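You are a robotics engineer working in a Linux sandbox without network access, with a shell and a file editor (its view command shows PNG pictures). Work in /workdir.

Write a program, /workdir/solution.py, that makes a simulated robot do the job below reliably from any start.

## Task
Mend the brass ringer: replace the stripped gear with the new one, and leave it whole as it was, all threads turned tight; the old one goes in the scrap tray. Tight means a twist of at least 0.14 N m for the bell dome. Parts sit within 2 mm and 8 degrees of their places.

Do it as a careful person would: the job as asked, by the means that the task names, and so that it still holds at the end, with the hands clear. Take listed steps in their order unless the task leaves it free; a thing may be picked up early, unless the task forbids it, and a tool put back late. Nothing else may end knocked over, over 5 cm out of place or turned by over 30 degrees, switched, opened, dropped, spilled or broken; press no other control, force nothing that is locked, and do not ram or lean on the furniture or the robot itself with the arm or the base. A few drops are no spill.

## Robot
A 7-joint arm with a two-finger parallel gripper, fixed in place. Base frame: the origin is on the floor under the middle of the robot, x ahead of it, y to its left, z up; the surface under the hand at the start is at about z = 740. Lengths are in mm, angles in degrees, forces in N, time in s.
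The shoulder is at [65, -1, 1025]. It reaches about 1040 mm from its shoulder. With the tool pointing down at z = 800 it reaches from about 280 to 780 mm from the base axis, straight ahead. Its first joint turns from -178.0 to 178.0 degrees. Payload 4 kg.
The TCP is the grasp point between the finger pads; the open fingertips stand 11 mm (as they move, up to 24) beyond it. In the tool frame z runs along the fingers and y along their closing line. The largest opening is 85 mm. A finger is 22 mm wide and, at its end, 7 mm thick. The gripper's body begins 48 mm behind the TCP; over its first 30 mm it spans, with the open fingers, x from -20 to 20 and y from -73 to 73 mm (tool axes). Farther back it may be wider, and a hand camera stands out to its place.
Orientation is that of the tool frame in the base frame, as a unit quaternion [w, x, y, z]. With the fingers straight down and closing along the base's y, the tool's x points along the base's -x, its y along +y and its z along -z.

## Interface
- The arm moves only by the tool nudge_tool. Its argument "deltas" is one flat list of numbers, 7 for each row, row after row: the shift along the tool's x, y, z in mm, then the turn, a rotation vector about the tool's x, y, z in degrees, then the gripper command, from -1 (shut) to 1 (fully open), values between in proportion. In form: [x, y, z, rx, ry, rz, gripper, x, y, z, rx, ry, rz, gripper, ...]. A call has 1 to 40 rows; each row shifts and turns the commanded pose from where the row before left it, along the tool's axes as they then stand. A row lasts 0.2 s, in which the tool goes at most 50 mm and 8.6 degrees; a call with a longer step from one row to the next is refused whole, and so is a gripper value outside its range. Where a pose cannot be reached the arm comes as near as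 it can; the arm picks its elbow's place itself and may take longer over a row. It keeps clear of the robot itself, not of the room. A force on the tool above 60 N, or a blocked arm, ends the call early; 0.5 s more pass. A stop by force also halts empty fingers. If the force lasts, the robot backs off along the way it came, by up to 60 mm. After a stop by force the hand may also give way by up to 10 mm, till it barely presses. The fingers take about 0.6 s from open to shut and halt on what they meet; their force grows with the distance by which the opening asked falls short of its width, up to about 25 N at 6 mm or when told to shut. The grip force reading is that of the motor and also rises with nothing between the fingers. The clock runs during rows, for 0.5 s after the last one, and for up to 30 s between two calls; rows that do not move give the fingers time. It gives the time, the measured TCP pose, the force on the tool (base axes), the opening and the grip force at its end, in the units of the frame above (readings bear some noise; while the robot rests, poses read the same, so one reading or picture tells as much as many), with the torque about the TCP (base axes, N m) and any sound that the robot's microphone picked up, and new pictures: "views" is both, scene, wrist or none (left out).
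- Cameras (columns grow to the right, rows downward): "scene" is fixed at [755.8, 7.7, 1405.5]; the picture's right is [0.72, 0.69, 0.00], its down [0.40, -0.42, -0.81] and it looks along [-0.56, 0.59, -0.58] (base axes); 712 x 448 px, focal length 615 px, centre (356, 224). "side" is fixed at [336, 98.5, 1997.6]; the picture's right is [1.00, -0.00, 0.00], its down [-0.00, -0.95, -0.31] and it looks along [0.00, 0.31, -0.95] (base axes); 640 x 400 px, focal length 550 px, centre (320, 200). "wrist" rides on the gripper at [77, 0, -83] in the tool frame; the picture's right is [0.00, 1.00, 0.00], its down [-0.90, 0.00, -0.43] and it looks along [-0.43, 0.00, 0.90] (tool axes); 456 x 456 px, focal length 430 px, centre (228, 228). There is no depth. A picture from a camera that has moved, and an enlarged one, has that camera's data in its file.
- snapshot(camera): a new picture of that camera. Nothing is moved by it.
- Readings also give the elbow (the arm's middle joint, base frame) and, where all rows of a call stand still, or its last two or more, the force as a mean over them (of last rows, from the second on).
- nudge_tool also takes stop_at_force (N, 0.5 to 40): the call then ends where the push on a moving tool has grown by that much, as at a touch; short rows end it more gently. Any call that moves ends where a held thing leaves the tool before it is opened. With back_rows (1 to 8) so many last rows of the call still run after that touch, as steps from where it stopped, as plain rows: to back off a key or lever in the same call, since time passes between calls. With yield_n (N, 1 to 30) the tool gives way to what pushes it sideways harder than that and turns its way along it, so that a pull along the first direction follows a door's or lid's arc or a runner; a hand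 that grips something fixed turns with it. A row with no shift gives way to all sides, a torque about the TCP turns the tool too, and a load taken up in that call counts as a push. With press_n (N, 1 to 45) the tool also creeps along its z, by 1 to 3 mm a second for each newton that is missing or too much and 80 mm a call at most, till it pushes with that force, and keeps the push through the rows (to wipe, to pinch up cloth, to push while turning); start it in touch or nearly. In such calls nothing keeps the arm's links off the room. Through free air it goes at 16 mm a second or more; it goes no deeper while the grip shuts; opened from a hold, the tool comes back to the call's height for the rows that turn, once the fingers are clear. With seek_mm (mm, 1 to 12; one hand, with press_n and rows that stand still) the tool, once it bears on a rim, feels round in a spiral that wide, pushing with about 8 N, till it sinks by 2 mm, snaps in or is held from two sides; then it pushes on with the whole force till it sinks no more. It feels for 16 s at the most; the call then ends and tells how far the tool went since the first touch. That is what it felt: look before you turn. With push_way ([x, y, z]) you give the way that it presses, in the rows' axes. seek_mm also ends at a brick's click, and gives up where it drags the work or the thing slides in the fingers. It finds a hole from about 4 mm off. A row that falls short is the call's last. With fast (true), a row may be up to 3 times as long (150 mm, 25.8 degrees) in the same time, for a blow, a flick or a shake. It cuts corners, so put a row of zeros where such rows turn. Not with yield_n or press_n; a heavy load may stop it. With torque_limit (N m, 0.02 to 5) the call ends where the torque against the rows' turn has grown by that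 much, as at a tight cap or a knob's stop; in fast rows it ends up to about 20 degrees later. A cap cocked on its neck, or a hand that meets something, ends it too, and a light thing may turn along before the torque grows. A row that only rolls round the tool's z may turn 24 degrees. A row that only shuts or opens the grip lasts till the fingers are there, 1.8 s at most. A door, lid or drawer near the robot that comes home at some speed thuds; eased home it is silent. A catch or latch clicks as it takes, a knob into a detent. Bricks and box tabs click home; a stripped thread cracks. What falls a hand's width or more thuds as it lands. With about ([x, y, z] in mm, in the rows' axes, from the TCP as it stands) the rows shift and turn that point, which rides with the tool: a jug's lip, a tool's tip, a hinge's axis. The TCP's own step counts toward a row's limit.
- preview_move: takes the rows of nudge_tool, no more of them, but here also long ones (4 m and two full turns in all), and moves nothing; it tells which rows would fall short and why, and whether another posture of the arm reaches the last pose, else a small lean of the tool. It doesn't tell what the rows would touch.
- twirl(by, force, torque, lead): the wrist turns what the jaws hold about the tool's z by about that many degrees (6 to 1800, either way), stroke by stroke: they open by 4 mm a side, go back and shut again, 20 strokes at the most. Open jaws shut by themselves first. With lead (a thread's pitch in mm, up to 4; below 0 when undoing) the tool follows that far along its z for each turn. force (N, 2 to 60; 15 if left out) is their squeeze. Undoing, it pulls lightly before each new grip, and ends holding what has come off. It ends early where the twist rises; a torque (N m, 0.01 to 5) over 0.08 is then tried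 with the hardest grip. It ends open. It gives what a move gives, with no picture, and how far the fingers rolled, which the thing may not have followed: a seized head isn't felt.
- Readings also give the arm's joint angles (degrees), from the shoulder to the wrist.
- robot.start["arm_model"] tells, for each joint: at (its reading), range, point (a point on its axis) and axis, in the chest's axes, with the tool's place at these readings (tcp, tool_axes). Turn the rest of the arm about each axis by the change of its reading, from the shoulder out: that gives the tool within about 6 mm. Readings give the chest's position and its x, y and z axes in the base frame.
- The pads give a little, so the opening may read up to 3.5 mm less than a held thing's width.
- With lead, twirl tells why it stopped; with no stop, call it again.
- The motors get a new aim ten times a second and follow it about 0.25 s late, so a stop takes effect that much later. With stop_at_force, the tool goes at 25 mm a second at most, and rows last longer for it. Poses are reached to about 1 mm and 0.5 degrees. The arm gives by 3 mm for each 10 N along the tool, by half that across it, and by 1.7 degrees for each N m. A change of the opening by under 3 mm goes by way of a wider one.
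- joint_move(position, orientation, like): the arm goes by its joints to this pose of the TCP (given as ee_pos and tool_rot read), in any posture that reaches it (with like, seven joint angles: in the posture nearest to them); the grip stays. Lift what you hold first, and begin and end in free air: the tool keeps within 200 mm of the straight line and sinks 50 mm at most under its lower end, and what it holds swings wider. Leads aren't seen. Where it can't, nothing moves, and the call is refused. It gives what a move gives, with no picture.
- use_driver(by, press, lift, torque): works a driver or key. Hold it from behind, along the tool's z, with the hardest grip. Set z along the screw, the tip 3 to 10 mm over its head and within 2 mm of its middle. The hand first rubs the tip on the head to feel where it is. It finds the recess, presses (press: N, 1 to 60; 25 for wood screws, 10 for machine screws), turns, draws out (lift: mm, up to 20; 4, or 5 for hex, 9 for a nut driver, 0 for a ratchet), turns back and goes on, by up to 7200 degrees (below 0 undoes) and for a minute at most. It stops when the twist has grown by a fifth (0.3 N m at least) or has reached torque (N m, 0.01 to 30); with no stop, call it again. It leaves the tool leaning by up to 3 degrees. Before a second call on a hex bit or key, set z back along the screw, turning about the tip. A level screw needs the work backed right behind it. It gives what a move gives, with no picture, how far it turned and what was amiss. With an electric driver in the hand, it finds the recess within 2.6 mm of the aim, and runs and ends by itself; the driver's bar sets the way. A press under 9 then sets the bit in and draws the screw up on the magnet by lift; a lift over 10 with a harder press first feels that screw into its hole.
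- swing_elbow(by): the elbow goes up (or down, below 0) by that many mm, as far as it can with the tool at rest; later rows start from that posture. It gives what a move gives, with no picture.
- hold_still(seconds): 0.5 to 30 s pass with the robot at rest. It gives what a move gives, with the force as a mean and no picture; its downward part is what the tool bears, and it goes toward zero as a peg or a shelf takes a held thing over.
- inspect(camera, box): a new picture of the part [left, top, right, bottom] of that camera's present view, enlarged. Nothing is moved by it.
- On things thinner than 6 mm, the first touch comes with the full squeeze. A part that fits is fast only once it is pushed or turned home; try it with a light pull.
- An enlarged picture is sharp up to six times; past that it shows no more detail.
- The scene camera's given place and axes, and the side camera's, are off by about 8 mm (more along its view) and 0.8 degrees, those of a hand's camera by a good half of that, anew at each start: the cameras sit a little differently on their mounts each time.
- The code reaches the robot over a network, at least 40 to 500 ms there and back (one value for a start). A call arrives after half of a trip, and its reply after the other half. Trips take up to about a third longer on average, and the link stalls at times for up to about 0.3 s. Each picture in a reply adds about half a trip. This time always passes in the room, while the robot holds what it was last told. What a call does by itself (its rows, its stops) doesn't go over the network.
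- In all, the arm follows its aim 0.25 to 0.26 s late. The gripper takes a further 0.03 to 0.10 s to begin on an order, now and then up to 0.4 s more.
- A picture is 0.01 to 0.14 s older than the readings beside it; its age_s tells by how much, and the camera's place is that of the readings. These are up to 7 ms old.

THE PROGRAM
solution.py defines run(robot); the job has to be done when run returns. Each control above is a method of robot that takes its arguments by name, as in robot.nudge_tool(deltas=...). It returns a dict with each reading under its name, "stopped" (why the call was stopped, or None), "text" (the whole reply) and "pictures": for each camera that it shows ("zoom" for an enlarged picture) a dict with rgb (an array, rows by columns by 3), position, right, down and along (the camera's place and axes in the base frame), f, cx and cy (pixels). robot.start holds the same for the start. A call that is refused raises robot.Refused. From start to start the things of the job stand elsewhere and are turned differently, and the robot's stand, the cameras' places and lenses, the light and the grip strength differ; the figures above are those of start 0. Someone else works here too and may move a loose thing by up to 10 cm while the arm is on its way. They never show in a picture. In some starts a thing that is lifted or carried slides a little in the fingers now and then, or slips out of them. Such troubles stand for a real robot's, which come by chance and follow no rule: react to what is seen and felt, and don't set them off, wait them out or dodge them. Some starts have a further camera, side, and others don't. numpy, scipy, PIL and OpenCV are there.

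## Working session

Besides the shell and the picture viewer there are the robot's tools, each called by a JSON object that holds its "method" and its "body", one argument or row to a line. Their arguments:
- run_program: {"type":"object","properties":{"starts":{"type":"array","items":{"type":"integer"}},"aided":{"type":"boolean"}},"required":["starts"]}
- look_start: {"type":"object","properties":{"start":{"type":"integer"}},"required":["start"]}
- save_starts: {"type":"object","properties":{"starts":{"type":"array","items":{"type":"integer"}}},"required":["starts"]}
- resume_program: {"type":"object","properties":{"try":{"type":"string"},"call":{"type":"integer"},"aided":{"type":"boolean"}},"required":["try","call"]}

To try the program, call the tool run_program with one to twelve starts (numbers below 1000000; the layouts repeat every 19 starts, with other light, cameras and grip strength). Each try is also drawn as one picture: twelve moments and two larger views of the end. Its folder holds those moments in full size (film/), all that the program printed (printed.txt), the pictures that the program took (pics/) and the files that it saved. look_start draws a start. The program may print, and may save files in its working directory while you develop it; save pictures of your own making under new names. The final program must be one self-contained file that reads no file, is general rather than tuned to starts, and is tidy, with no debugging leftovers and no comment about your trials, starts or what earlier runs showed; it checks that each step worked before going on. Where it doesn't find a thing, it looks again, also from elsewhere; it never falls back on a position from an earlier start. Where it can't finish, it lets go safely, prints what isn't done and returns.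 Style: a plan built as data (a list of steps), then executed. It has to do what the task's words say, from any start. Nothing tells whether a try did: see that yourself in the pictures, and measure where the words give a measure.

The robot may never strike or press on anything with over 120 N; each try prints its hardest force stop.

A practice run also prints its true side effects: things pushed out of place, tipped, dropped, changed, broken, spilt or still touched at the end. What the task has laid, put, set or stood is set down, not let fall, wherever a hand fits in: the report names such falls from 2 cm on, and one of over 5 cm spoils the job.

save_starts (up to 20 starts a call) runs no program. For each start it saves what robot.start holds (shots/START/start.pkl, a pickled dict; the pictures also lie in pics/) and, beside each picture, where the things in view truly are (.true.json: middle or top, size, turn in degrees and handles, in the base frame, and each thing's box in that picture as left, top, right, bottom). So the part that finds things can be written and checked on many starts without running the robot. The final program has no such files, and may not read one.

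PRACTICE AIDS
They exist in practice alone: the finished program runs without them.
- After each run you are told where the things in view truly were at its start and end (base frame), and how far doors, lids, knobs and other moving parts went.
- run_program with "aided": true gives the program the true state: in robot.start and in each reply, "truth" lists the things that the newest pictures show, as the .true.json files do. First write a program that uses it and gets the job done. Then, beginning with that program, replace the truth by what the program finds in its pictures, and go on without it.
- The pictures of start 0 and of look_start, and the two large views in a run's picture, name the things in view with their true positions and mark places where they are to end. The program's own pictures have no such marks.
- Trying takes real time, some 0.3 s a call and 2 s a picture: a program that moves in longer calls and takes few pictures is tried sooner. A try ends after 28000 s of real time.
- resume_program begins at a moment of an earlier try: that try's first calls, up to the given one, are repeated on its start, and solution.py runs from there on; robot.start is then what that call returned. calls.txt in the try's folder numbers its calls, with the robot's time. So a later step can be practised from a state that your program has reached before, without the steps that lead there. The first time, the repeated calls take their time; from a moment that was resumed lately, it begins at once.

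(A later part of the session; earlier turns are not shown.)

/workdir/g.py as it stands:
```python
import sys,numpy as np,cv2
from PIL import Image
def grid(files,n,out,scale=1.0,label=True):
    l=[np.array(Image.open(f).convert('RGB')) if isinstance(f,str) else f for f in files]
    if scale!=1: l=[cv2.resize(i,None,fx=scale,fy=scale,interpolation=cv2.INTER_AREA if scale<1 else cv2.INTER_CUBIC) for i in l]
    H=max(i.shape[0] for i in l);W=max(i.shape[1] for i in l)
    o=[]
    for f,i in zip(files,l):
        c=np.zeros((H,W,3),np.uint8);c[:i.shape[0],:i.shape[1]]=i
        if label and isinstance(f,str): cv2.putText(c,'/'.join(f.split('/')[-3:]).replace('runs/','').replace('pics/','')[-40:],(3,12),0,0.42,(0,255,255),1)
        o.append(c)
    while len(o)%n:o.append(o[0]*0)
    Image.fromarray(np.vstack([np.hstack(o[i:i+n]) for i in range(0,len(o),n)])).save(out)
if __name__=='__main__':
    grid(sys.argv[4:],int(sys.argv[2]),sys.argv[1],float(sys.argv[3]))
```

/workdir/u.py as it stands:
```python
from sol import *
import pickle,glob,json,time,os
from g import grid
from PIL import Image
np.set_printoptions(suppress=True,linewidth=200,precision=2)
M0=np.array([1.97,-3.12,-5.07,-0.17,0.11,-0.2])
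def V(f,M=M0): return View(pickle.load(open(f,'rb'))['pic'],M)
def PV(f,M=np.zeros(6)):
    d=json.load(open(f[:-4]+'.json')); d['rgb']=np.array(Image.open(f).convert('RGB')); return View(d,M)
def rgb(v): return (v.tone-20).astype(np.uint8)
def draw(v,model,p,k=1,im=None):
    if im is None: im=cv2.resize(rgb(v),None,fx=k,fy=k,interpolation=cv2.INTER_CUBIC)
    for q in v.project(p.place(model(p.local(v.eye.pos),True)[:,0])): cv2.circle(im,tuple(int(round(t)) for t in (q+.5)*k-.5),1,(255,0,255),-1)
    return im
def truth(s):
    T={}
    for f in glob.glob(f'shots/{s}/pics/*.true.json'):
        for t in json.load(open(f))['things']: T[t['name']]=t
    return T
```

```bash
cd /workdir && cut -c1-190 runs/021_start2/log.txt | grep -v "inspect\|snapshot" | sed -n 1,175p
```

```text
===== survey the ringer 0
fit dome  <[588.5 452.  837. ] tilt 0.0 yaw 0.0 m 0.00> -> <[606.37 451.79 835.97] tilt 0.0 yaw 0.0 m 0.36> 0.3s
fit dome  <[263. 571. 837.] tilt 0.0 yaw 0.0 m 0.00> -> <[275.74 571.96 836.58] tilt 0.0 yaw 0.0 m 0.85> 0.2s
fit dome  <[ 74.  665.5 837. ] tilt 0.0 yaw 0.0 m 0.00> -> <[ 93.73 668.32 837.03] tilt 0.0 yaw 0.0 m 0.28> 0.2s
fit dome  <[203.5 690.  837. ] tilt 0.0 yaw 0.0 m 0.00> -> <[227.67 710.48 836.37] tilt 0.0 yaw 0.0 m 0.40> 0.2s
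fit dome  <[294.5 658.5 837. ] tilt 0.0 yaw 0.0 m 0.00> -> <[319.21 668.59 836.86] tilt 0.0 yaw -0.0 m 0.36> 0.2s
  #3 4.1 nudge 8  [317.5, 332.2, 1057.4] F [-0.2, -1.4, 0.6] Tz 0.01 gap 85.2 j7 127.5  
  #4 5.9 nudge 6  [292.6, 535.9, 1059.1] F [1.4, 0.6, -0.2] Tz 0.04 gap 85.2 j7 135.3  
  #6 7.8 nudge 3  [259.4, 607.7, 1059.3] F [-0.4, -0.1, -0.2] Tz -0.01 gap 85.2 j7 131.7  
fit dome  <[275.74 571.96 837.  ] tilt 0.0 yaw 0.0 m 0.85> -> <[280.9  564.21 846.21] tilt 0.0 yaw -0.0 m 0.91> 0.7s
  #8 10.1 nudge 2  [280.0, 563.4, 1000.5] F [-0.4, 0.4, 0.9] Tz 0.0 gap 85.2 j7 132.2  
  #10 13.4 nudge 12  [281.4, 565.1, 1000.5] F [0.2, -0.3, -0.5] Tz -0.02 gap 85.2 j7 48.4  
  #12 16.7 nudge 12  [280.5, 564.7, 1000.7] F [0.1, 0.3, -0.5] Tz 0.0 gap 85.2 j7 -33.7  
  #14 19.9 nudge 12  [280.6, 564.5, 999.8] F [0.6, -0.1, 0.1] Tz -0.01 gap 85.2 j7 -117.9  
  #16 22.7 nudge 9  [281.1, 563.7, 908.9] F [0.7, 0.4, -1.4] Tz -0.01 gap 85.2 j7 -83.6  
  #18 28.2 nudge 23  [280.4, 563.2, 911.1] F [0.0, 0.5, -1.4] Tz 0.0 gap 85.2 j7 76.3  
calibrate -> (array([ 1.81, -3.22,  9.45, -0.2 ,  0.33,  0.19]), np.float64(742.1175664293957)) 1.0s
fit dome  <[280.9  564.21 839.12] tilt 0.0 yaw 0.0 m 0.00> -> <[280.85 568.26 837.75] tilt 0.0 yaw 0.0 m 0.80> 1.0s
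ringer <[280.85 568.26 742.12] tilt 0.0 yaw 0.4 m 0.43> table 742.1175664293957 offset [1.17 0.17 0.35] mount [np.float64(1.805), np.float64(-3.219), np.float64(9.452), np.float64(-0.199), n
===== find the scrap tray and the new gear 19
  #20 34.0 nudge 8  [269.9, 567.1, 940.4] F [0.1, -0.8, -0.8] Tz -0.02 gap 85.2 j7 76.5  
  #21 34.8 nudge 1  [267.0, 567.6, 951.6] F [0.1, -1.1, 0.0] Tz -0.01 gap 85.2 j7 76.8  
  #22 40.1 nudge 23  [420.8, 545.1, 951.2] F [0.2, 0.9, -0.1] Tz 0.04 gap 85.2 j7 -48.5  
  #24 41.5 nudge 3  [422.1, 462.7, 951.1] F [-0.4, -0.1, 1.2] Tz 0.0 gap 85.2 j7 -39.7  
fit scrap tray  <[423.35 504.51 770.12] tilt 0.0 yaw 0.0 m 0.00> -> <[427.36 498.67 767.12] tilt 1.7 yaw 83.7 m 0.92> 0.4s
measure  scrap tray -> <[427.36 498.67 767.12] tilt 1.7 yaw 83.7 m 0.92> 
  #26 45.1 nudge 6  [277.4, 620.5, 886.6] F [0.2, 0.6, 0.6] Tz 0.01 gap 85.2 j7 -59.9  
  #28 46.7 nudge 3  [273.5, 537.2, 887.0] F [-0.4, -0.2, 0.2] Tz -0.01 gap 85.2 j7 -54.1  
fit new gear  <[276.6  578.64 754.12] tilt 0.0 yaw 0.0 m 0.00> -> <[272.44 581.57 752.28] tilt 1.4 yaw -6.7 m 0.01> 0.5s
fit new gear  <[276.6  578.64 754.12] tilt 0.0 yaw 0.0 m 0.00> -> <[271.45 579.96 754.29] tilt 47.6 yaw 4.2 m 0.04> 0.9s
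measure  new gear -> None 
  #30 49.4 nudge 2  [273.1, 603.9, 888.0] F [0.4, 0.4, -0.1] Tz 0.0 gap 85.2 j7 -59.6  
  #32 50.8 nudge 2  [271.2, 525.2, 886.7] F [-0.3, 0.5, 0.8] Tz -0.03 gap 85.2 j7 -53.1  
fit new gear  <[273.23 565.14 754.12] tilt 0.0 yaw 0.0 m 0.00> -> <[275.13 560.34 756.39] tilt 2.0 yaw -3.5 m 0.02> 0.5s
fit new gear  <[273.23 565.14 754.12] tilt 0.0 yaw 0.0 m 0.00> -> <[270.79 566.36 756.27] tilt 47.6 yaw 7.3 m 0.03> 0.9s
measure  new gear -> None 
  #34 54.7 nudge 8  [271.8, 527.0, 915.5] F [-1.1, 0.7, 0.1] Tz 0.02 gap 85.2 j7 -54.1  
  #35 56.4 nudge 5  [272.5, 527.4, 1001.5] F [-0.1, -0.3, 0.7] Tz -0.02 gap 85.2 j7 -56.5  
  #36 57.7 nudge 3  [318.8, 606.8, 1001.7] F [0.3, 0.3, -0.2] Tz 0.03 gap 85.2 j7 -60.9  
  #38 59.3 nudge 2  [320.4, 528.4, 1002.8] F [-0.3, 0.4, 0.3] Tz -0.02 gap 85.2 j7 -52.1  
  #40 63.0 nudge 10  [330.7, 512.2, 886.8] F [-0.2, 0.0, -0.4] Tz 0.0 gap 85.2 j7 -118.9  
  #42 64.5 nudge 3  [253.4, 495.0, 887.2] F [-0.1, -0.1, -1.1] Tz -0.02 gap 85.2 j7 -122.0  
fit new gear  <[293.48 504.39 754.12] tilt 0.0 yaw 0.0 m 0.00> -> <[290.56 506.52 750.55] tilt 1.0 yaw -2.6 m 0.23> 0.4s
fit new gear  <[293.48 504.39 754.12] tilt 0.0 yaw 0.0 m 0.00> -> <[290.46 506.64 750.5 ] tilt 6.3 yaw -2.9 m 0.50> 0.8s
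measure  new gear -> <[290.46 506.64 750.5 ] tilt 6.3 yaw -2.9 m 0.50> 
ringer <[280.85 568.26 742.12] tilt 0.0 yaw 0.4 m 0.43> table 742.1175664293957 offset [1.17 0.17 0.35] mount [np.float64(1.805), np.float64(-3.219), np.float64(9.452), np.float64(-0.199), n
===== unscrew the dome 43
  #44 67.2 nudge 2  [253.9, 495.2, 886.7] F [-0.1, -0.4, 0.2] Tz 0.02 gap 71.9 j7 -121.9  
  #45 68.3 nudge 2  [281.4, 567.1, 886.9] F [1.2, -0.2, -0.2] Tz -0.04 gap 71.9 j7 -129.0  
  #46 69.3 nudge 2  [278.6, 569.4, 856.9] F [0.7, 0.2, 0.1] Tz 0.03 gap 71.9 j7 -128.2  
  #47 70.8 nudge 4 {'stop_at_force': 6} [278.5, 568.2, 839.1] F [0.0, -0.3, 0.5] Tz -0.03 gap 71.9 j7 -128.4  
  #48 71.6 nudge 1  [280.0, 567.9, 838.7] F [0.8, -0.2, -0.3] Tz 0.03 gap 71.9 j7 -128.3  
  #49 73.4 nudge 2  [280.0, 568.0, 838.4] F [-0.1, -0.6, 0.5] Tz 0.09 gap 55.0 j7 -127.8  
  #50 81.9 nudge 30 {'torque_limit': 0.8, 'yield_n': 3} [279.9, 568.1, 839.0] F [0.7, -0.5, 3.1] Tz -0.01 gap 54.9 j7 133.3  
  #51 83.7 nudge 10 {'stop_at_force': 6, 'yield_n': 2} [279.9, 568.1, 839.0] F [0.2, 0.7, 0.0] Tz 0.02 gap 54.9 j7 133.2  stopped in row 6: the force on the tool changed by as much as was as
  #52 85.0 nudge 2  [279.9, 568.1, 839.1] F [-0.3, 0.5, 0.6] Tz 0.0 gap 71.5 j7 133.2  
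  #53 93.2 nudge 38  [279.6, 568.2, 839.7] F [0.6, -0.3, 0.1] Tz 0.03 gap 71.5 j7 -130.5  
  #54 95.0 nudge 2  [280.1, 567.8, 839.4] F [0.8, -0.2, 0.2] Tz -0.02 gap 56.1 j7 -130.4  
  #55 103.5 nudge 30 {'torque_limit': 0.8, 'yield_n': 3} [279.9, 567.9, 840.0] F [-0.3, -1.4, 3.4] Tz -0.02 gap 56.1 j7 131.5  
  #56 105.3 nudge 10 {'stop_at_force': 6, 'yield_n': 2} [279.9, 567.9, 840.0] F [-0.2, 0.0, 0.2] Tz 0.06 gap 56.1 j7 131.3  stopped in row 6: the force on the tool changed by as much as was 
  #57 106.5 nudge 2  [279.9, 568.0, 840.1] F [-0.1, 0.5, -0.1] Tz 0.02 gap 72.1 j7 131.3  
  #58 114.8 nudge 38  [279.7, 568.0, 840.6] F [0.4, -0.2, -0.1] Tz 0.02 gap 72.1 j7 -132.4  
  #59 116.6 nudge 2  [279.8, 567.7, 840.8] F [-0.9, 0.4, -0.8] Tz 0.0 gap 55.6 j7 -132.3  
  #60 125.0 nudge 30 {'torque_limit': 0.8, 'yield_n': 3} [279.6, 567.8, 841.4] F [-0.7, -0.5, 2.5] Tz -0.04 gap 55.6 j7 129.9  
  #61 126.9 nudge 10 {'stop_at_force': 6, 'yield_n': 2} [279.6, 567.8, 841.4] F [0.3, -0.5, -1.1] Tz 0.06 gap 55.6 j7 130.0  stopped in row 7: the force on the tool changed by as much as was
  #62 128.1 nudge 2  [279.6, 567.8, 841.6] F [0.0, -0.2, -1.0] Tz -0.02 gap 72.0 j7 129.9  
  #63 136.4 nudge 38  [279.1, 568.4, 841.0] F [-0.1, 0.6, 0.2] Tz -0.03 gap 71.7 j7 -133.6  
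  #64 138.2 nudge 2  [279.8, 568.6, 841.3] F [-0.3, 0.6, -0.9] Tz 0.0 gap 54.7 j7 -133.6  
  #65 146.6 nudge 30 {'torque_limit': 0.8, 'yield_n': 3} [280.1, 568.1, 841.9] F [0.9, 1.4, -0.4] Tz -0.04 gap 54.7 j7 128.9  
  #66 148.5 nudge 10 {'stop_at_force': 6, 'yield_n': 2} [280.3, 568.2, 841.9] F [-0.8, 0.2, 0.4] Tz 0.03 gap 54.7 j7 129.3  stopped in row 7: the force on the tool changed by as much as was 
  #67 149.8 nudge 2  [280.3, 568.2, 842.0] F [-0.7, 0.8, 0.4] Tz 0.02 gap 71.3 j7 129.3  
  #68 158.1 nudge 38  [280.9, 568.6, 843.1] F [-0.4, -0.1, -0.3] Tz 0.0 gap 71.3 j7 -134.8  
  #69 158.9 nudge 1  [279.6, 567.8, 840.0] F [-0.6, 0.3, 0.8] Tz 0.0 gap 71.3 j7 -134.6  
  #70 160.7 nudge 2  [280.1, 567.9, 841.2] F [3.2, -0.3, 2.4] Tz 0.02 gap 56.2 j7 -134.7  
  #71 169.2 nudge 30 {'torque_limit': 0.8, 'yield_n': 3} [279.6, 568.2, 841.7] F [-0.4, 0.1, 2.6] Tz 0.04 gap 56.2 j7 128.3  
  #72 171.8 nudge 10 {'stop_at_force': 6, 'yield_n': 2} [279.9, 567.7, 847.9] F [-0.5, 0.4, -0.2] Tz 0.01 gap 56.2 j7 128.3  
  #73 174.1 nudge 8  [280.2, 568.2, 878.8] F [0.3, -0.4, -0.2] Tz 0.02 gap 56.2 j7 129.4  
  #74 174.9 nudge 1  [280.1, 568.0, 886.9] F [0.2, -0.3, 0.2] Tz -0.01 gap 56.2 j7 129.6  
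ringer <[280.85 568.26 742.12] tilt 0.0 yaw 0.4 m 0.43> table 742.1175664293957 offset [1.17 0.17 0.35] mount [np.float64(1.805), np.float64(-3.219), np.float64(9.452), np.float64(-0.199), n
===== set the dome aside 74
free_spot  dome -> [163.85 524.26 742.12] 
  #75 182.0 nudge 30  [163.0, 523.6, 886.1] F [0.1, 1.2, 0.0] Tz 0.01 gap 56.2 j7 -86.4  
  #76 183.6 nudge 5  [162.6, 523.8, 799.9] F [0.2, -0.8, -0.3] Tz 0.01 gap 56.2 j7 -85.9  
  #77 185.1 nudge 4 {'stop_at_force': 6} [162.8, 524.8, 781.3] F [0.1, 0.5, -0.6] Tz 0.02 gap 56.2 j7 -86.0  
  #78 188.7 nudge 16 {'stop_at_force': 3} [163.7, 524.1, 764.9] F [0.9, -0.4, -0.1] Tz -0.01 gap 56.2 j7 -85.7  stopped in row 15: the force on the tool changed by as much as was asked; the 
  #79 190.0 nudge 2  [163.7, 524.1, 764.9] F [-0.6, -0.6, 0.2] Tz -0.02 gap 68.3 j7 -85.7  
  #80 192.2 nudge 8  [164.3, 524.7, 794.7] F [-0.1, 0.6, -0.6] Tz 0.01 gap 68.3 j7 -86.0  
  #81 193.9 nudge 5  [163.9, 524.3, 886.6] F [0.2, -0.7, 0.1] Tz -0.02 gap 68.3 j7 -87.4  
ringer <[280.85 568.26 742.12] tilt 0.0 yaw 0.4 m 0.43> table 742.1175664293957 offset [1.17 0.17 0.35] mount [np.float64(1.805), np.float64(-3.219), np.float64(9.452), np.float64(-0.199), n
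===== set the striker aside 81
  #82 196.2 nudge 8  [163.1, 524.6, 916.7] F [-0.7, 0.1, 0.8] Tz -0.04 gap 68.3 j7 -87.9  
  #83 197.6 nudge 4  [279.0, 608.2, 918.2] F [-0.5, 1.4, -0.9] Tz 0.02 gap 68.3 j7 -66.5  
  #85 199.1 nudge 3  [278.3, 527.5, 915.6] F [0.6, 0.0, 0.8] Tz -0.01 gap 68.3 j7 -63.5  
fit striker  <[280.85 568.26 827.12] tilt 0.0 yaw 0.4 m 0.00> -> <[280.04 568.05 823.91] tilt 2.1 yaw 0.5 m 0.62> 1.9s
measure  striker -> <[280.04 568.05 823.91] tilt 2.1 yaw 0.5 m 0.62> 
choose_grasp  striker -> <[280.19 568.03 837.42] tilt 0.0 yaw 0.5 m 0.00> 
  #87 203.0 nudge 2  [277.9, 527.9, 915.8] F [1.1, -0.8, 0.5] Tz -0.02 gap 49.8 j7 -63.7  
  #88 204.1 nudge 2  [280.7, 567.8, 886.4] F [0.3, 0.1, -1.0] Tz -0.03 gap 49.8 j7 -64.9  
  #89 204.9 nudge 1  [279.7, 567.4, 885.5] F [0.5, -0.3, 0.2] Tz -0.01 gap 49.8 j7 -64.6  
  #90 206.6 nudge 5 {'stop_at_force': 6} [278.1, 568.2, 863.7] F [0.8, 0.3, -0.6] Tz 0.01 gap 49.8 j7 -65.0  
fit striker  <[280.04 568.05 823.91] tilt 2.1 yaw 0.5 m 0.62> -> <[280.08 568.03 823.91] tilt 2.1 yaw -0.1 m 0.63> 0.2s
  #92 207.8 nudge 1  [279.9, 567.8, 865.1] F [0.2, 0.0, -0.4] Tz -0.02 gap 49.8 j7 -64.8  
  #93 210.5 nudge 10 {'stop_at_force': 4} [278.4, 567.9, 837.4] F [0.0, 0.1, 0.9] Tz 0.02 gap 49.8 j7 -64.8  
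  #94 211.8 nudge 2  [278.4, 568.0, 837.5] F [0.1, -0.6, 0.6] Tz 0.03 gap 38.1 j7 -64.8  
  #95 214.0 nudge 8  [279.6, 569.3, 866.8] F [-0.2, 0.7, 0.3] Tz -0.02 gap 38.1 j7 -65.0  
  #96 215.0 nudge 1  [279.3, 568.5, 886.4] F [-0.2, 0.5, 0.7] Tz 0.0 gap 38.1 j7 -65.1  
free_spot  striker -> [228.85 464.26 742.12] 
  #97 217.1 nudge 5  [228.3, 463.3, 887.3] F [-0.6, -0.3, 0.0] Tz 0.0 gap 38.1 j7 -65.5  
  #98 218.8 nudge 5  [227.1, 464.0, 806.5] F [0.7, 0.2, -0.2] Tz 0.0 gap 38.1 j7 -64.8  
  #99 220.4 nudge 5 {'stop_at_force': 6} [226.5, 464.4, 784.9] F [0.2, 0.1, 0.2] Tz 0.01 gap 38.1 j7 -65.1  
  #100 224.1 nudge 15 {'stop_at_force': 3} [225.9, 464.0, 766.9] F [-0.7, 1.3, 0.4] Tz 0.03 gap 38.1 j7 -65.0  stopped in row 15: the force on the tool changed by as much as was asked; the c
  #101 225.4 nudge 2  [225.9, 464.1, 766.8] F [0.1, -0.1, -0.1] Tz 0.0 gap 50.2 j7 -65.0  
  #102 227.6 nudge 8  [225.9, 463.3, 797.8] F [0.2, 0.4, 0.0] Tz -0.02 gap 50.2 j7 -65.3  
  #103 229.3 nudge 5  [226.6, 465.9, 885.7] F [-0.4, 0.2, -0.5] Tz -0.02 gap 50.2 j7 -66.3  
ringer <[280.85 568.26 742.12] tilt 0.0 yaw 0.4 m 0.43> table 742.1175664293957 offset [1.17 0.17 0.35] mount [np.float64(1.805), np.float64(-3.219), np.float64(9.452), np.float64(-0.199), n
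===== put the stripped gear in the scrap tray 103
  #104 231.3 nudge 7  [225.6, 464.7, 910.7] F [0.0, 0.8, 0.3] Tz -0.01 gap 50.2 j7 -66.6  
  #105 232.8 nudge 4  [295.3, 607.0, 907.7] F [-0.4, 0.5, 0.2] Tz 0.01 gap 49.6 j7 -65.7  
  #107 234.3 nudge 2  [295.4, 528.7, 911.6] F [-0.4, 0.1, 0.6] Tz -0.02 gap 50.0 j7 -62.2  
fit stripped gear  <[296.35 568.36 820.12] tilt 0.0 yaw 0.4 m 0.00> -> <[296.47 568.12 817.93] tilt 0.1 yaw -7.3 m 0.79> 0.5s
measure  stripped gear -> <[296.47 568.12 817.93] tilt 0.1 yaw -7.3 m 0.79> 
choose_grasp  stripped gear -> <[301.88 562.77 835.84] tilt 20.0 yaw 135.4 m 0.00> 
  #109 236.8 nudge 2  [295.6, 529.0, 911.0] F [-0.5, 0.6, 0.1] Tz -0.01 gap 28.8 j7 -62.5  
  #110 239.3 nudge 9  [314.0, 549.1, 886.5] F [-1.2, -0.7, 0.8] Tz 0.02 gap 28.8 j7 -86.3  
  #111 240.1 nudge 1  [312.1, 551.6, 880.7] F [-0.3, 0.0, 0.1] Tz 0.01 gap 28.8 j7 -85.8  
  #112 241.6 nudge 4 {'stop_at_force': 6} [306.9, 555.8, 862.1] F [0.3, -0.3, 0.5] Tz 0.01 gap 28.8 j7 -84.8  
fit stripped gear  <[296.47 568.12 817.93] tilt 0.1 yaw -7.3 m 0.79> -> <[295.67 568.9  817.93] tilt 0.1 yaw -6.9 m 0.75> 0.2s
  #114 244.7 nudge 10 {'stop_at_force': 4} [300.7, 563.0, 835.0] F [-0.2, 0.2, -0.3] Tz 0.01 gap 28.8 j7 -84.2  
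  #115 246.0 nudge 2  [298.9, 560.9, 835.7] F [-4.0, -4.5, 2.8] Tz 0.27 gap 20.6 j7 -83.9  
  #116 247.7 nudge 2  [298.8, 560.9, 835.8] F [0.1, 0.8, -0.4] Tz 0.01 gap 29.0 j7 -84.3  
PRINT put the stripped gear in the scrap tray: the fingers closed on 29 mm, not on the stripped gear
  #117 249.9 nudge 8  [308.2, 555.5, 863.3] F [0.1, -0.1, 0.2] Tz 0.01 gap 29.0 j7 -84.9  
  #118 251.2 nudge 3  [318.7, 543.3, 908.1] F [-0.8, -1.0, 0.9] Tz -0.01 gap 29.0 j7 -85.9  
  #119 253.7 nudge 9  [295.6, 608.9, 907.3] F [0.4, 0.1, 0.2] Tz 0.01 gap 29.0 j7 -65.7  
  #121 255.1 nudge 3  [293.6, 528.6, 907.5] F [-0.2, -0.3, 0.0] Tz -0.07 gap 29.0 j7 -62.8  
fit stripped gear  <[296.47 568.12 817.93] tilt 0.0 yaw -7.3 m 0.00> -> <[295.78 567.97 818.04] tilt 0.4 yaw -8.0 m 0.80> 0.5s
measure  stripped gear -> <[295.78 567.97 818.04] tilt 0.4 yaw -8.0 m 0.80> 
choose_grasp  stripped gear -> <[298.54 565.27 836.95] tilt 10.0 yaw 135.4 m 0.00> 
  #123 257.5 nudge 2  [293.9, 529.4, 907.1] F [-0.6, 0.3, 0.3] Tz 0.01 gap 29.0 j7 -62.8  
  #124 259.5 nudge 7  [304.6, 558.2, 887.4] F [-0.1, -1.4, 0.0] Tz 0.01 gap 29.0 j7 -95.6  
  #125 260.4 nudge 1  [303.8, 558.2, 882.4] F [-0.5, 0.4, -0.8] Tz -0.02 gap 29.0 j7 -95.9  
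  #126 261.8 nudge 4 {'stop_at_force': 6} [300.0, 562.1, 864.5] F [0.1, 0.7, -0.2] Tz -0.02 gap 29.0 j7 -94.9  
fit stripped gear  <[295.78 567.97 818.04] tilt 0.4 yaw -8.0 m 0.80> -> <[295.96 568.35 818.04] tilt 0.4 yaw -8.1 m 0.80> 0.2s
  #128 263.2 nudge 1  [300.7, 561.1, 863.8] F [0.3, 0.4, -0.5] Tz 0.01 gap 29.0 j7 -94.8  
  #129 264.0 nudge 1  [301.7, 561.8, 864.9] F [-0.1, 0.3, 1.3] Tz -0.02 gap 29.0 j7 -94.8  
  #130 266.7 nudge 10 {'stop_at_force': 4} [298.2, 565.8, 836.1] F [0.6, -0.1, -0.7] Tz 0.03 gap 29.0 j7 -94.4  
  #131 272.6 nudge 2  [296.1, 563.7, 837.0] F [-3.0, -5.0, 2.0] Tz 0.25 gap 20.8 j7 -94.0  
  #132 274.2 nudge 2  [296.1, 563.7, 837.1] F [-0.7, -0.8, 0.6] Tz 0.01 gap 28.5 j7 -94.1  
PRINT put the stripped gear in the scrap tray: the fingers closed on 28 mm, not on the stripped gear
  #133 276.7 nudge 8  [301.8, 562.5, 865.7] F [0.4, 0.6, 0.2] Tz 0.0 gap 28.5 j7 -95.2  
  #134 277.9 nudge 3  [307.5, 556.9, 907.0] F [0.4, -0.2, 0.9] Tz -0.01 gap 28.5 j7 -95.9  
  #135 280.0 nudge 7  [293.1, 607.1, 906.9] F [0.4, -0.5, -0.7] Tz 0.01 gap 28.5 j7 -66.3  
  #137 281.8 nudge 3  [294.0, 527.8, 908.4] F [0.5, -0.5, 0.5] Tz 0.01 gap 28.5 j7 -62.2  
fit stripped gear  <[295.78 567.97 818.04] tilt 0.0 yaw -8.0 m 0.00> -> <[295.56 568.04 817.34] tilt 0.3 yaw -6.5 m 0.79> 0.5s
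measure  stripped gear -> <[295.56 568.04 817.34] tilt 0.3 yaw -6.5 m 0.79> 
choose_grasp  stripped gear -> <[298.31 565.34 836.26] tilt 10.0 yaw 135.4 m 0.00> 
  #139 284.1 nudge 2  [294.1, 528.0, 908.1] F [0.0, 0.0, -0.8] Tz -0.01 gap 28.5 j7 -62.2  
  #140 286.3 nudge 7  [304.5, 560.0, 886.9] F [0.0, 0.1, 0.7] Tz 0.01 gap 28.5 j7 -96.1  
  #141 287.1 nudge 1  [302.4, 558.4, 883.0] F [-0.6, -0.4, -0.6] Tz 0.0 gap 28.5 j7 -95.5  
  #142 288.6 nudge 4 {'stop_at_force': 6} [301.9, 562.8, 864.4] F [0.1, 0.3, 0.1] Tz -0.02 gap 28.5 j7 -95.3  
fit stripped gear  <[295.56 568.04 817.34] tilt 0.3 yaw -6.5 m 0.79> -> <[295.56 568.74 817.35] tilt 0.3 yaw -6.5 m 0.79> 0.2s
  #144 289.9 nudge 1  [300.8, 562.1, 864.5] F [0.0, 1.3, 0.3] Tz -0.05 gap 28.5 j7 -95.3  
  #145 292.6 nudge 10 {'stop_at_force': 4} [296.9, 566.0, 834.8] F [-0.1, -0.3, -0.2] Tz -0.01 gap 28.5 j7 -94.8  
  #146 293.8 nudge 2  [295.1, 564.8, 835.5] F [-2.5, -2.6, -0.6] Tz 0.27 gap 21.6 j7 -94.4  
  #147 295.1 nudge 2  [297.1, 565.8, 835.3] F [0.3, 0.1, -0.1] Tz -0.03 gap 28.4 j7 -94.4  
PRINT put the stripped gear in the scrap tray: the fingers closed on 28 mm, not on the stripped gear
  #148 297.4 nudge 8  [300.7, 562.2, 865.2] F [-0.5, 0.0, 0.4] Tz -0.03 gap 28.4 j7 -94.9  
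  #149 298.6 nudge 3  [306.7, 556.7, 906.5] F [0.4, 0.5, -1.1] Tz 0.02 gap 28.4 j7 -95.7  
  #150 300.7 nudge 7  [292.6, 607.9, 907.5] F [-0.9, 0.0, 0.6] Tz 0.04 gap 28.4 j7 -66.4  
  #152 302.3 nudge 3  [295.2, 526.2, 906.2] F [0.5, -0.3, -0.5] Tz 0.02 gap 28.4 j7 -62.3  
fit stripped gear  <[295.56 568.04 817.34] tilt 0.0 yaw -6.5 m 0.00> -> <[295.32 567.98 816.24] tilt 1.3 yaw -6.5 m 0.09> 0.4s
fit stripped gear  <[295.56 568.04 817.34] tilt 0.0 yaw -6.5 m 0.00> -> <[295.74 567.83 816.67] tilt 13.0 yaw -6.2 m 0.26> 0.8s
measure  stripped gear -> None 
  #154 306.1 nudge 8  [295.1, 527.3, 936.3] F [-0.5, 0.2, -0.6] Tz 0.02 gap 28.4 j7 -62.6  
  #155 307.6 nudge 4  [296.0, 527.7, 1001.5] F [-0.3, -0.1, 0.6] Tz -0.01 gap 28.4 j7 -63.0  
```

```bash
cd /workdir && wc -l sol.py dev_tail.py u.py && sed -n 1,420p sol.py
```

```text
 1091 sol.py
   47 dev_tail.py
   19 u.py
 1157 total
"""Mend the brass ringer: change its stripped gear and screw the dome tight again.

Things are found by colour and then measured by fitting their edges in pictures of the wrist camera.
Lengths are in mm, angles in degrees. PLAN, at the end, lists the steps of the job.
"""
import itertools
from dataclasses import dataclass
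from functools import partial
from typing import Callable

import cv2
import numpy as np
from scipy.ndimage import percentile_filter
from scipy.optimize import least_squares
from scipy.spatial.transform import Rotation

UP = np.array([0.0, 0.0, 1.0])
FLAT = np.array([1.0, 1.0, 0.0])
LEVEL = np.eye(3)

ROUGH_TABLE_Z = 740.0
TRAVEL = 145.0          # height of the TCP over the table that clears the ringer with a part in hand
LOOKOUT = 260.0         # height from which the table is searched
OVERVIEW = 320.0        # height that also clears the leaflet
OPENING = 12.0          # by how much the fingers open beyond a part's width
ROLL_RANGE = 150.0      # how far the hand may point away from the arm's own direction
THREAD_PITCH = 0.8
THREAD_DEPTH = 3.2
TIGHT = 0.2             # N m, with a margin over the 0.14 asked for
TRIES = 6
CAMERA = np.array([77.0, 0.0, -83.4])       # in the tool's frame
SEEN = 0.45             # the least match of a model with a picture that counts as seeing the thing


class Setback(Exception):
    """A step went wrong in a way that another try may mend."""


class Stuck(Exception):
    """The job cannot go on."""


# ---------------------------------------------------------------- geometry

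def wrap(angle, period=360):
    return (angle + period / 2) % period - period / 2


def length(v):
    return np.linalg.norm(v, axis=-1)


def unit(v):
    return v / np.maximum(length(v), 1e-9)[..., None]


def heading_of(v):
    return float(np.degrees(np.arctan2(v[1], v[0])))


def toward(heading):
    angle = np.radians(heading)
    return np.stack([np.cos(angle), np.sin(angle), np.zeros_like(angle)], -1)


def turn(vector):
    """The rotation matrix for a rotation vector, or a stack of them."""
    return Rotation.from_rotvec(np.array(vector, float), degrees=True).as_matrix()


def swing(a, b):
    """The shortest rotation vector that takes direction a to direction b."""
    normal = np.cross(a, b)
    return unit(normal) * np.degrees(np.arctan2(length(normal), a @ b))


def hand_down(heading, pitch=0.0):
    """The tool pointing down, with its camera's side toward heading."""
    return turn(UP * heading) @ np.diag([1.0, -1.0, -1.0]) @ turn([0, pitch, 0])


def lattice(*axes):
    return np.stack(np.meshgrid(*axes), -1).reshape(-1, len(axes)).astype(float)


def level_grid(centre, half, step):
    x, y = np.meshgrid(*[np.arange(-half, half + step / 2, step)] * 2)
    return centre + np.dstack([x, y, 0 * x])


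@dataclass
class Pose:
    pos: np.ndarray
    rot: np.ndarray
    match: float = 0.0      # for a measured pose: how well the pictures bear it out, 0 to 1

    def place(self, points):
        return self.pos + points @ self.rot.T

    def local(self, points):
        return (points - self.pos) @ self.rot

    def __mul__(self, other):
        return Pose(self.place(other.pos), self.rot @ other.rot)

    def inverse(self):
        return Pose(-self.pos @ self.rot, self.rot.T)

    @property
    def axis(self):
        return self.rot[:, 2]

    @property
    def tilt(self):
        return float(length(swing(UP, self.axis)))

    @property
    def yaw(self):
        return heading_of(turn(swing(self.axis, UP)) @ self.rot[:, 0])


# ---------------------------------------------------------------- shapes
# An edge model is an array of (point, tangent) pairs. It is made for an eye in the thing's own
# frame, either fine or without the details that would mislead a rough fit.

def circle(radius, z, count, x=0.0, y=0.0):
    angles = (np.arange(count) + 0.5) * 360 / count
    return np.stack([radius * toward(angles) + [x, y, z], toward(angles + 90)], 1)


def polygon(corners, per_side):
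    sides = np.roll(corners, -1, 0) - corners
    return np.concatenate([np.stack([corners + (k + 0.5) / per_side * sides, unit(sides)], 1)
                           for k in range(per_side)])


def rectangle(x0, x1, y0, y1, z, per_side):
    return polygon(np.array([[x0, y0, z], [x1, y0, z], [x1, y1, z], [x0, y1, z]], float), per_side)


def flanks(radius, heights, eye, x=0.0):
    """The two outlines of an upright rod."""
    side = radius * toward(heading_of(eye - [x, 0, 0]) + 90)
    return np.array([[sign * side + [x, 0, z], UP] for sign in (1, -1) for z in heights])


DOME_SKIN = np.concatenate([circle(28, -23, 180)[:, 0]] + [
    circle(28 * np.cos(a), 13.5 * (np.sin(a) - 1), 180)[:, 0] for a in np.linspace(0, 1.5, 16)])
TEETH = polygon(np.array([radius * toward(15.0 * tooth + offset) for tooth in range(24) for radius, offset in
                          ((8.15, -4.6), (9.47, -1.55), (9.47, 1.55), (8.15, 4.6))]), 1)
BOLTS = [(x, y) for x in (-36, 36) for y in (-29, 29)]
KNOB = (19.4, -41.8)
PIN_X = 15.5


def dome_edges(eye, fine):
    sight = unit(DOME_SKIN.mean(0) - eye)
    across = unit(np.cross(sight, [0.3, 0.9, 0.1]))
    outward = toward(np.arange(0.0, 360, 4)) @ np.array([across, np.cross(sight, across), sight])
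    rays = (DOME_SKIN - eye) / ((DOME_SKIN - eye) @ sight)[:, None]
    return np.stack([DOME_SKIN[np.argmax(outward @ rays.T, 1)], np.cross(sight, outward)], 1)


def striker_edges(eye, fine):
    washers = [circle(radius, 0, count, x) for x in (-11.5, 11.5) for radius, count in ((6.95, 36), (2.45, 16))]
    return np.concatenate(washers + [circle(18.8, -0.9, 48)])


def gear_edges(eye, fine):
    return np.concatenate([TEETH if fine else circle(8.9, 0, 40), circle(2.15, 0, 24)])


def tray_edges(eye, fine):
    rim = rectangle(-49.6, 49.6, -39.3, 39.3, 0, 24)
    return rim[length(rim[:, 0]) < 58]


def stand_edges(eye, fine):
    """The ringer below its cup. Its origin is on the table under the post, and x points to the gear's pin."""
    bolts = [circle(4.3, 10.9, 10, *bolt) for bolt in BOLTS]
    return np.concatenate(bolts + [rectangle(-45, 45, -37.7, 37.7, 4, 24), rectangle(-40, -26, -13, 13, 56.5, 5),
                                   circle(8, 68.6, 36, *KNOB)])


def cup_edges(eye, fine):
    """The ringer's empty cup with its post and pin, from a point of the post level with the rim."""
    return np.concatenate([circle(26.8, 0, 60), circle(25.05, 0, 60), circle(4.4, 0, 24), circle(1.5, 21.85, 12),
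                           circle(0.97, 6.9, 12, PIN_X), flanks(1.7, np.linspace(-3, 5, 10), eye, PIN_X)])


def block(x0, x1, y0, y1, z0, z1):
    """Points that fill a box."""
    return lattice(*(np.linspace(a, b, int((b - a) / 4) + 2) for a, b in ((x0, x1), (y0, y1), (z0, z1))))


def drum(radius, z0, z1, x=0.0, y=0.0):
    """Points that fill an upright cylinder."""
    return np.concatenate([circle(r, z, int(2 * r) + 1, x, y)[:, 0] for r in np.arange(radius, 0, -5.0)
                           for z in np.linspace(z0, z1, int((z1 - z0) / 6) + 2)])


CUP_Z = 70.8
CUP_FLOOR = 66.0
RINGER_SOLID = np.concatenate(
    [block(-45, 45, -38, 38, 6, 6), block(-42, -26, -13, 13, 6, 57), block(-26, 46, -11, 11, 34, 56),
     drum(27, 58, CUP_FLOOR), circle(26.5, CUP_Z, 48)[:, 0], drum(2.5, CUP_FLOOR, 93),
     drum(1.7, CUP_FLOOR, 78, PIN_X), drum(8, 65, 69, *KNOB), drum(4, 66, 69, *np.multiply(KNOB, 0.7))]
    + [drum(4.6, 8, 11, *bolt) for bolt in BOLTS])


@dataclass(frozen=True, eq=False)
class Thing:
    """A loose thing. Its origin is the middle of its top."""
    name: str
    edges: Callable
    radius: float
    height: float
    period: float       # the turn about its axis after which it looks the same
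    cue: tuple          # weights of log red, green and blue in which it stands out
    tint: tuple         # range of its redness over blueness, against the table's
    width: float = 0.0  # between the pads
    waist: float = 0.0  # depth under the top at which the pads bear
    bite: float = 0.0   # depth under the top to which the fingertips go
    seat: tuple = ()    # where its origin is when it has been put on the ringer
    lift: float = 0.0   # how far over its seat it comes free of the pin or post

    def solid(self):
        if not self.width:
            return np.concatenate([self.edges(UP, True)[:, 0] - UP * depth for depth in (0, 8, 16)])
        return drum(self.radius, -self.height, 0)


DOME = Thing("dome", dome_edges, 28, 23, 0, (0.3, 0.7, -1), (0.2, 3), 55.5, 17, 20.5, (0, 0, 97 + THREAD_DEPTH), 3)
STRIKER = Thing("striker", striker_edges, 19, 14, 180, (0, -1, 0), (-1, 0.1), 38, 4, 9.3, (0, 0, 85), 22)
OLD_GEAR = Thing("stripped gear", gear_edges, 9, 12, 15, (0.8, 0.8, -1), (0.08, 3), 16.7, 3, 5.2, (PIN_X, 0, 78), 12)
NEW_GEAR = Thing("new gear", gear_edges, 9, 12, 15, (-1, 0, 1.6), (-1, 0.08), 16.7, 3, 5.2, (PIN_X, 0, 78), 12)
TRAY = Thing("scrap tray", tray_edges, 50, 28, 180, (1, -1, 0), (0.15, 3))
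TRAY_FLOOR = 4.0


def fingertip(gap):
    """How far the fingertips stand beyond the TCP at an opening."""
    return np.sqrt(57.15 ** 2 - (gap / 2 - 5) ** 2) - 32.6


def hand_boxes(gap):
    """The hand as boxes (x0, x1, y0, y1, front z) that reach back without end, so that they cover its way in."""
    tip, half = fingertip(gap), gap / 2
    fingers = [(-11, 11, *sorted((side * half, side * (half + thick))), front)
               for side in (1, -1) for thick, front in ((7.5, tip), (17, tip - 6))]
    return np.array(fingers + [(-20, 20, -half - 32, half + 32, tip - 34), (-20, 20, -66, 66, -48),
                               (-44, 44, -44, 44, -72), (55, 100, -20, 20, -58), (-90, 90, -90, 90, -150)])


def clearances(boxes, points):
    """The distance from each box to the nearest of the points, below zero for a point inside."""
    x, y, z = points.T[:, None, :]
    x0, x1, y0, y1, front = boxes.T[:, :, None]
    outside = np.stack([np.maximum(x0 - x, x - x1), np.maximum(y0 - y, y - y1), z - front], -1)
    return (length(np.maximum(outside, 0)) + np.minimum(outside.max(-1), 0)).min(1, initial=99)


# ---------------------------------------------------------------- vision

FINE = 0.6      # a fit that looks no farther than this for edges uses the fine model


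def blur(image, sigma):
    return cv2.GaussianBlur(image, (0, 0), max(sigma, 0.6))


def read_pixels(image, pixels):
    return cv2.remap(image, pixels.astype(np.float32), None, cv2.INTER_LINEAR, borderMode=cv2.BORDER_REPLICATE)


class View:
    """A picture together with the place of its camera, corrected by how that sits on its mount."""

    def __init__(self, picture, mount=np.zeros(6)):
        self.tone = picture["rgb"].astype(np.float32) + 20
        self.size = np.array(self.tone.shape[1::-1])
        self.f = picture["f"]
        self.centre = np.array([picture["cx"], picture["cy"]]) - 0.5
        axes = np.column_stack([picture["right"], picture["down"], picture["along"]])
        self.given = Pose(np.array(picture["position"], float), Rotation.from_matrix(axes).as_matrix())
        self.remount(mount)

    def remount(self, mount):
        self.eye = self.given * Pose(mount[:3], turn(mount[3:6]))

    def project(self, points):
        seen = self.eye.local(points)
        return self.centre + self.f * seen[..., :2] / np.maximum(seen[..., 2:], 1e-3)

    def on_level(self, pixels, z):
        flat = (pixels - self.centre) / self.f
        rays = np.concatenate([flat, np.ones_like(flat[..., :1])], -1) @ self.eye.rot.T
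        return self.eye.pos + rays * (z - self.eye.pos[2]) / rays[..., 2:]

    def scale(self, point):
        """Pixels to a millimetre at a point."""
        return self.f / max(self.eye.local(point)[2], 1.0)

    def shows(self, points, margin=2):
        pixels = self.project(points)
        return np.all((pixels > margin) & (pixels < self.size - margin), -1)

    def colours(self, points):
        """Log red, green and blue at a grid of points."""
        return np.log(read_pixels(self.tone, self.project(points)))


def edge_pixels(view, edges, pos, rot):
    """The pixels of a model's edges and their normals in the picture, for one pose or a stack of them."""
    points = pos[..., None, :] + edges[:, 0] @ np.swapaxes(rot, -1, -2)
    pixels = view.project(points)
    along = unit(view.project(points + 0.1 * edges[:, 1] @ np.swapaxes(rot, -1, -2)) - pixels)
    return pixels, along[..., ::-1] * [1, -1]


def edge_match(view, edges, pos, rot, grain):
    """For a stack of poses: how well the picture's edges run along the model's, from 0 (by chance) to 1."""
    sigma = max(grain * view.scale(pos.mean(0)), 0.9)
    soft = np.log(blur(view.tone, sigma))
    gx, gy = (cv2.Sobel(soft, -1, *order, scale=sigma / 8) for order in ((1, 0), (0, 1)))
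    xx, yy, xy = ((a * b).mean(-1) for a, b in ((gx, gx), (gy, gy), (gx, gy)))
    ways, matches = np.dstack([xx - yy, 2 * xy]) / (xx + yy + 0.015 ** 2)[..., None], []
    for k in range(0, len(pos), 2000):
        pixels, normals = edge_pixels(view, edges, pos[k:k + 2000], rot[k:k + 2000])
        seen, nx, ny = read_pixels(ways, pixels), normals[..., 0], normals[..., 1]
        matches.append((seen[..., 0] * (nx * nx - ny * ny) + seen[..., 1] * 2 * nx * ny).mean(-1))
    return np.concatenate(matches)


def nearest_edges(view, edges, pose, reach):
    """For each edge of a model: its normal, the clearest edge within reach along that, and its weight."""
    pixels, normals = edge_pixels(view, edges, pose.pos, pose.rot)
    span = max(reach * view.scale(pose.pos), 2.0)
    steps = np.linspace(-span, span, 25)
    soft = blur(view.tone, span / 6)
    line = pixels[:, None] + steps[:, None] * normals[:, None]
    outer, inner = (read_pixels(soft, line + side * max(span / 6, 0.8) * normals[:, None]) for side in (1, -1))
    change = length(outer - inner) / outer.mean((1, 2))[:, None]
    before, here, after = change[:, :-2], change[:, 1:-1], change[:, 2:]
    peaks = np.sqrt(here) * ((here >= before) & (here > after)) * np.exp(-(steps[1:-1] / span) ** 2)
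    best = np.arange(len(pixels)), peaks.argmax(1)
    found = (peaks[best] > 0) & view.shows(pose.place(edges[:, 0]), span)
    between = found * (before - after)[best] / np.minimum(2 * (before - 2 * here + after)[best], -1e-6)
    shift = steps[1:-1][best[1]] + between * (steps[1] - steps[0])
    return normals, pixels + shift[:, None] * normals, found * np.minimum(here[best] / 0.12, 1)


def refine(model, views, guess, spread, reaches, frame=LEVEL):
    """Pull a pose onto the edges in the views. spread tells how freely it may shift and turn along frame's axes."""
    def moved(change):
        return guess.pos + change[..., :3] @ frame.T, turn(change[..., 3:] @ frame.T) @ guess.rot

    change, stiffness = np.zeros(6), 1 / np.square(spread)
    for reach in reaches:
        pose, found = Pose(*moved(change)), []
        for view in views:
            edges = model(pose.local(view.eye.pos), reach <= FINE)
            normals, targets, weights = nearest_edges(view, edges, pose, reach)
            pixels, _ = edge_pixels(view, edges, *moved(change + 0.01 * np.eye(7, 6, -1)))
            misses = ((targets - pixels) * normals).sum(-1) / view.scale(pose.pos)
            found.append((100 * (misses[0] - misses[1:]).T, misses[0], weights))
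        slope, miss, weight = map(np.concatenate, zip(*found))
        step = np.zeros(6)
        for _ in range(5):
            trust = weight / (1 + ((miss - slope @ step) / (0.3 * reach)) ** 2) ** 2 / reach ** 2
            step = np.linalg.solve(slope.T * trust @ slope + np.diag(stiffness),
                                   slope.T @ (trust * miss) - stiffness * change)
        change = change + step
    pose = Pose(*moved(change))
    pose.match = min(edge_match(view, model(pose.local(view.eye.pos), True), pose.pos[None], pose.rot[None],
                                reaches[-1] / 2)[0] for view in views)
    return pose


def likeliest(model, views, guess, shifts, turns, grain, count=1):
    """Of the guess under all these shifts and turns, the few distinct poses that match the views best."""
    pairs = lattice(np.arange(len(shifts)), np.arange(len(turns))).astype(int)
    pos, rot = (guess.pos + shifts)[pairs[:, 0]], (turns @ guess.rot)[pairs[:, 1]]
    score = sum(edge_match(view, model(guess.local(view.eye.pos), grain < FINE / 2), pos, rot, grain) for view in views)
    poses = []
    for _ in range(count):
        best = score.argmax()
        poses.append(Pose(pos[best], rot[best]))
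        score[(length(pos - pos[best]) < 3 * grain) & (length(rot - rot[best]).max(-1) < 0.3)] = -9
    return poses


def fit(thing, views, guess, within, spread, leans=np.zeros((1, 3)), spin=90, frame=LEVEL):
    """The pose of a thing near a guess. It is sought within these shifts, leans and spins along frame's axes."""
    grain = max(0.6, thing.radius / 30)
    steps = np.array([1.7, 1.7, 3.4]) * grain
    shifts = lattice(*(step * np.arange(-(most // step), most // step + 1) for most, step in zip(within, steps)))
    spins = np.arange(-spin, spin + 1, 6.0) if thing.period == 180 else np.zeros(1)
    turns = (turn(leans @ frame.T)[:, None] @ turn(spins[:, None] * guess.axis)).reshape(-1, 3, 3)
    poses = []
    for pose in likeliest(thing.edges, views, guess, shifts @ frame.T, turns, grain, 4):
        pose = refine(thing.edges, views, pose, spread, [2.5 * grain, 1.6 * grain, 1.2 * grain], frame)
        if thing.period == 15:
            nudges = lattice([-0.4, 0, 0.4], [-0.4, 0, 0.4], [0]) @ pose.rot.T
            pose, = likeliest(thing.edges, views, pose, nudges, turn(np.arange(-7.5, 7.5, 1.5)[:, None] * pose.axis), 0.2)
        poses.append(refine(thing.edges, views, pose, spread, np.array([0.8, 0.7, 0.5, 0.4]) * grain, frame))
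    return max(poses, key=lambda pose: pose.match)


def blobs(thing, views, centre, half):
    """Places on centre's level where a patch of the thing's size stands out in its colour, best first."""
    grid, scores = level_grid(centre, half, thing.radius / 8), []
    for view in views:
        colours = view.colours(grid)
        cue = colours @ np.float32(thing.cue)
        inside, soft = blur(cue, 3.2), blur(cue, 1.5)
        around = [np.roll(soft, np.round(13 * toward(h)[:2]).astype(int), (0, 1)) for h in np.arange(0.0, 360, 30)]
        score = (inside - np.sort(around, 0)[-3]) * view.shows(grid)
        if thing is DOME:       # polished brass is shaded all over, and a printed dome is flat
            shading = cv2.morphologyEx(colours[..., 1], cv2.MORPH_GRADIENT, np.ones((3, 3)))
```

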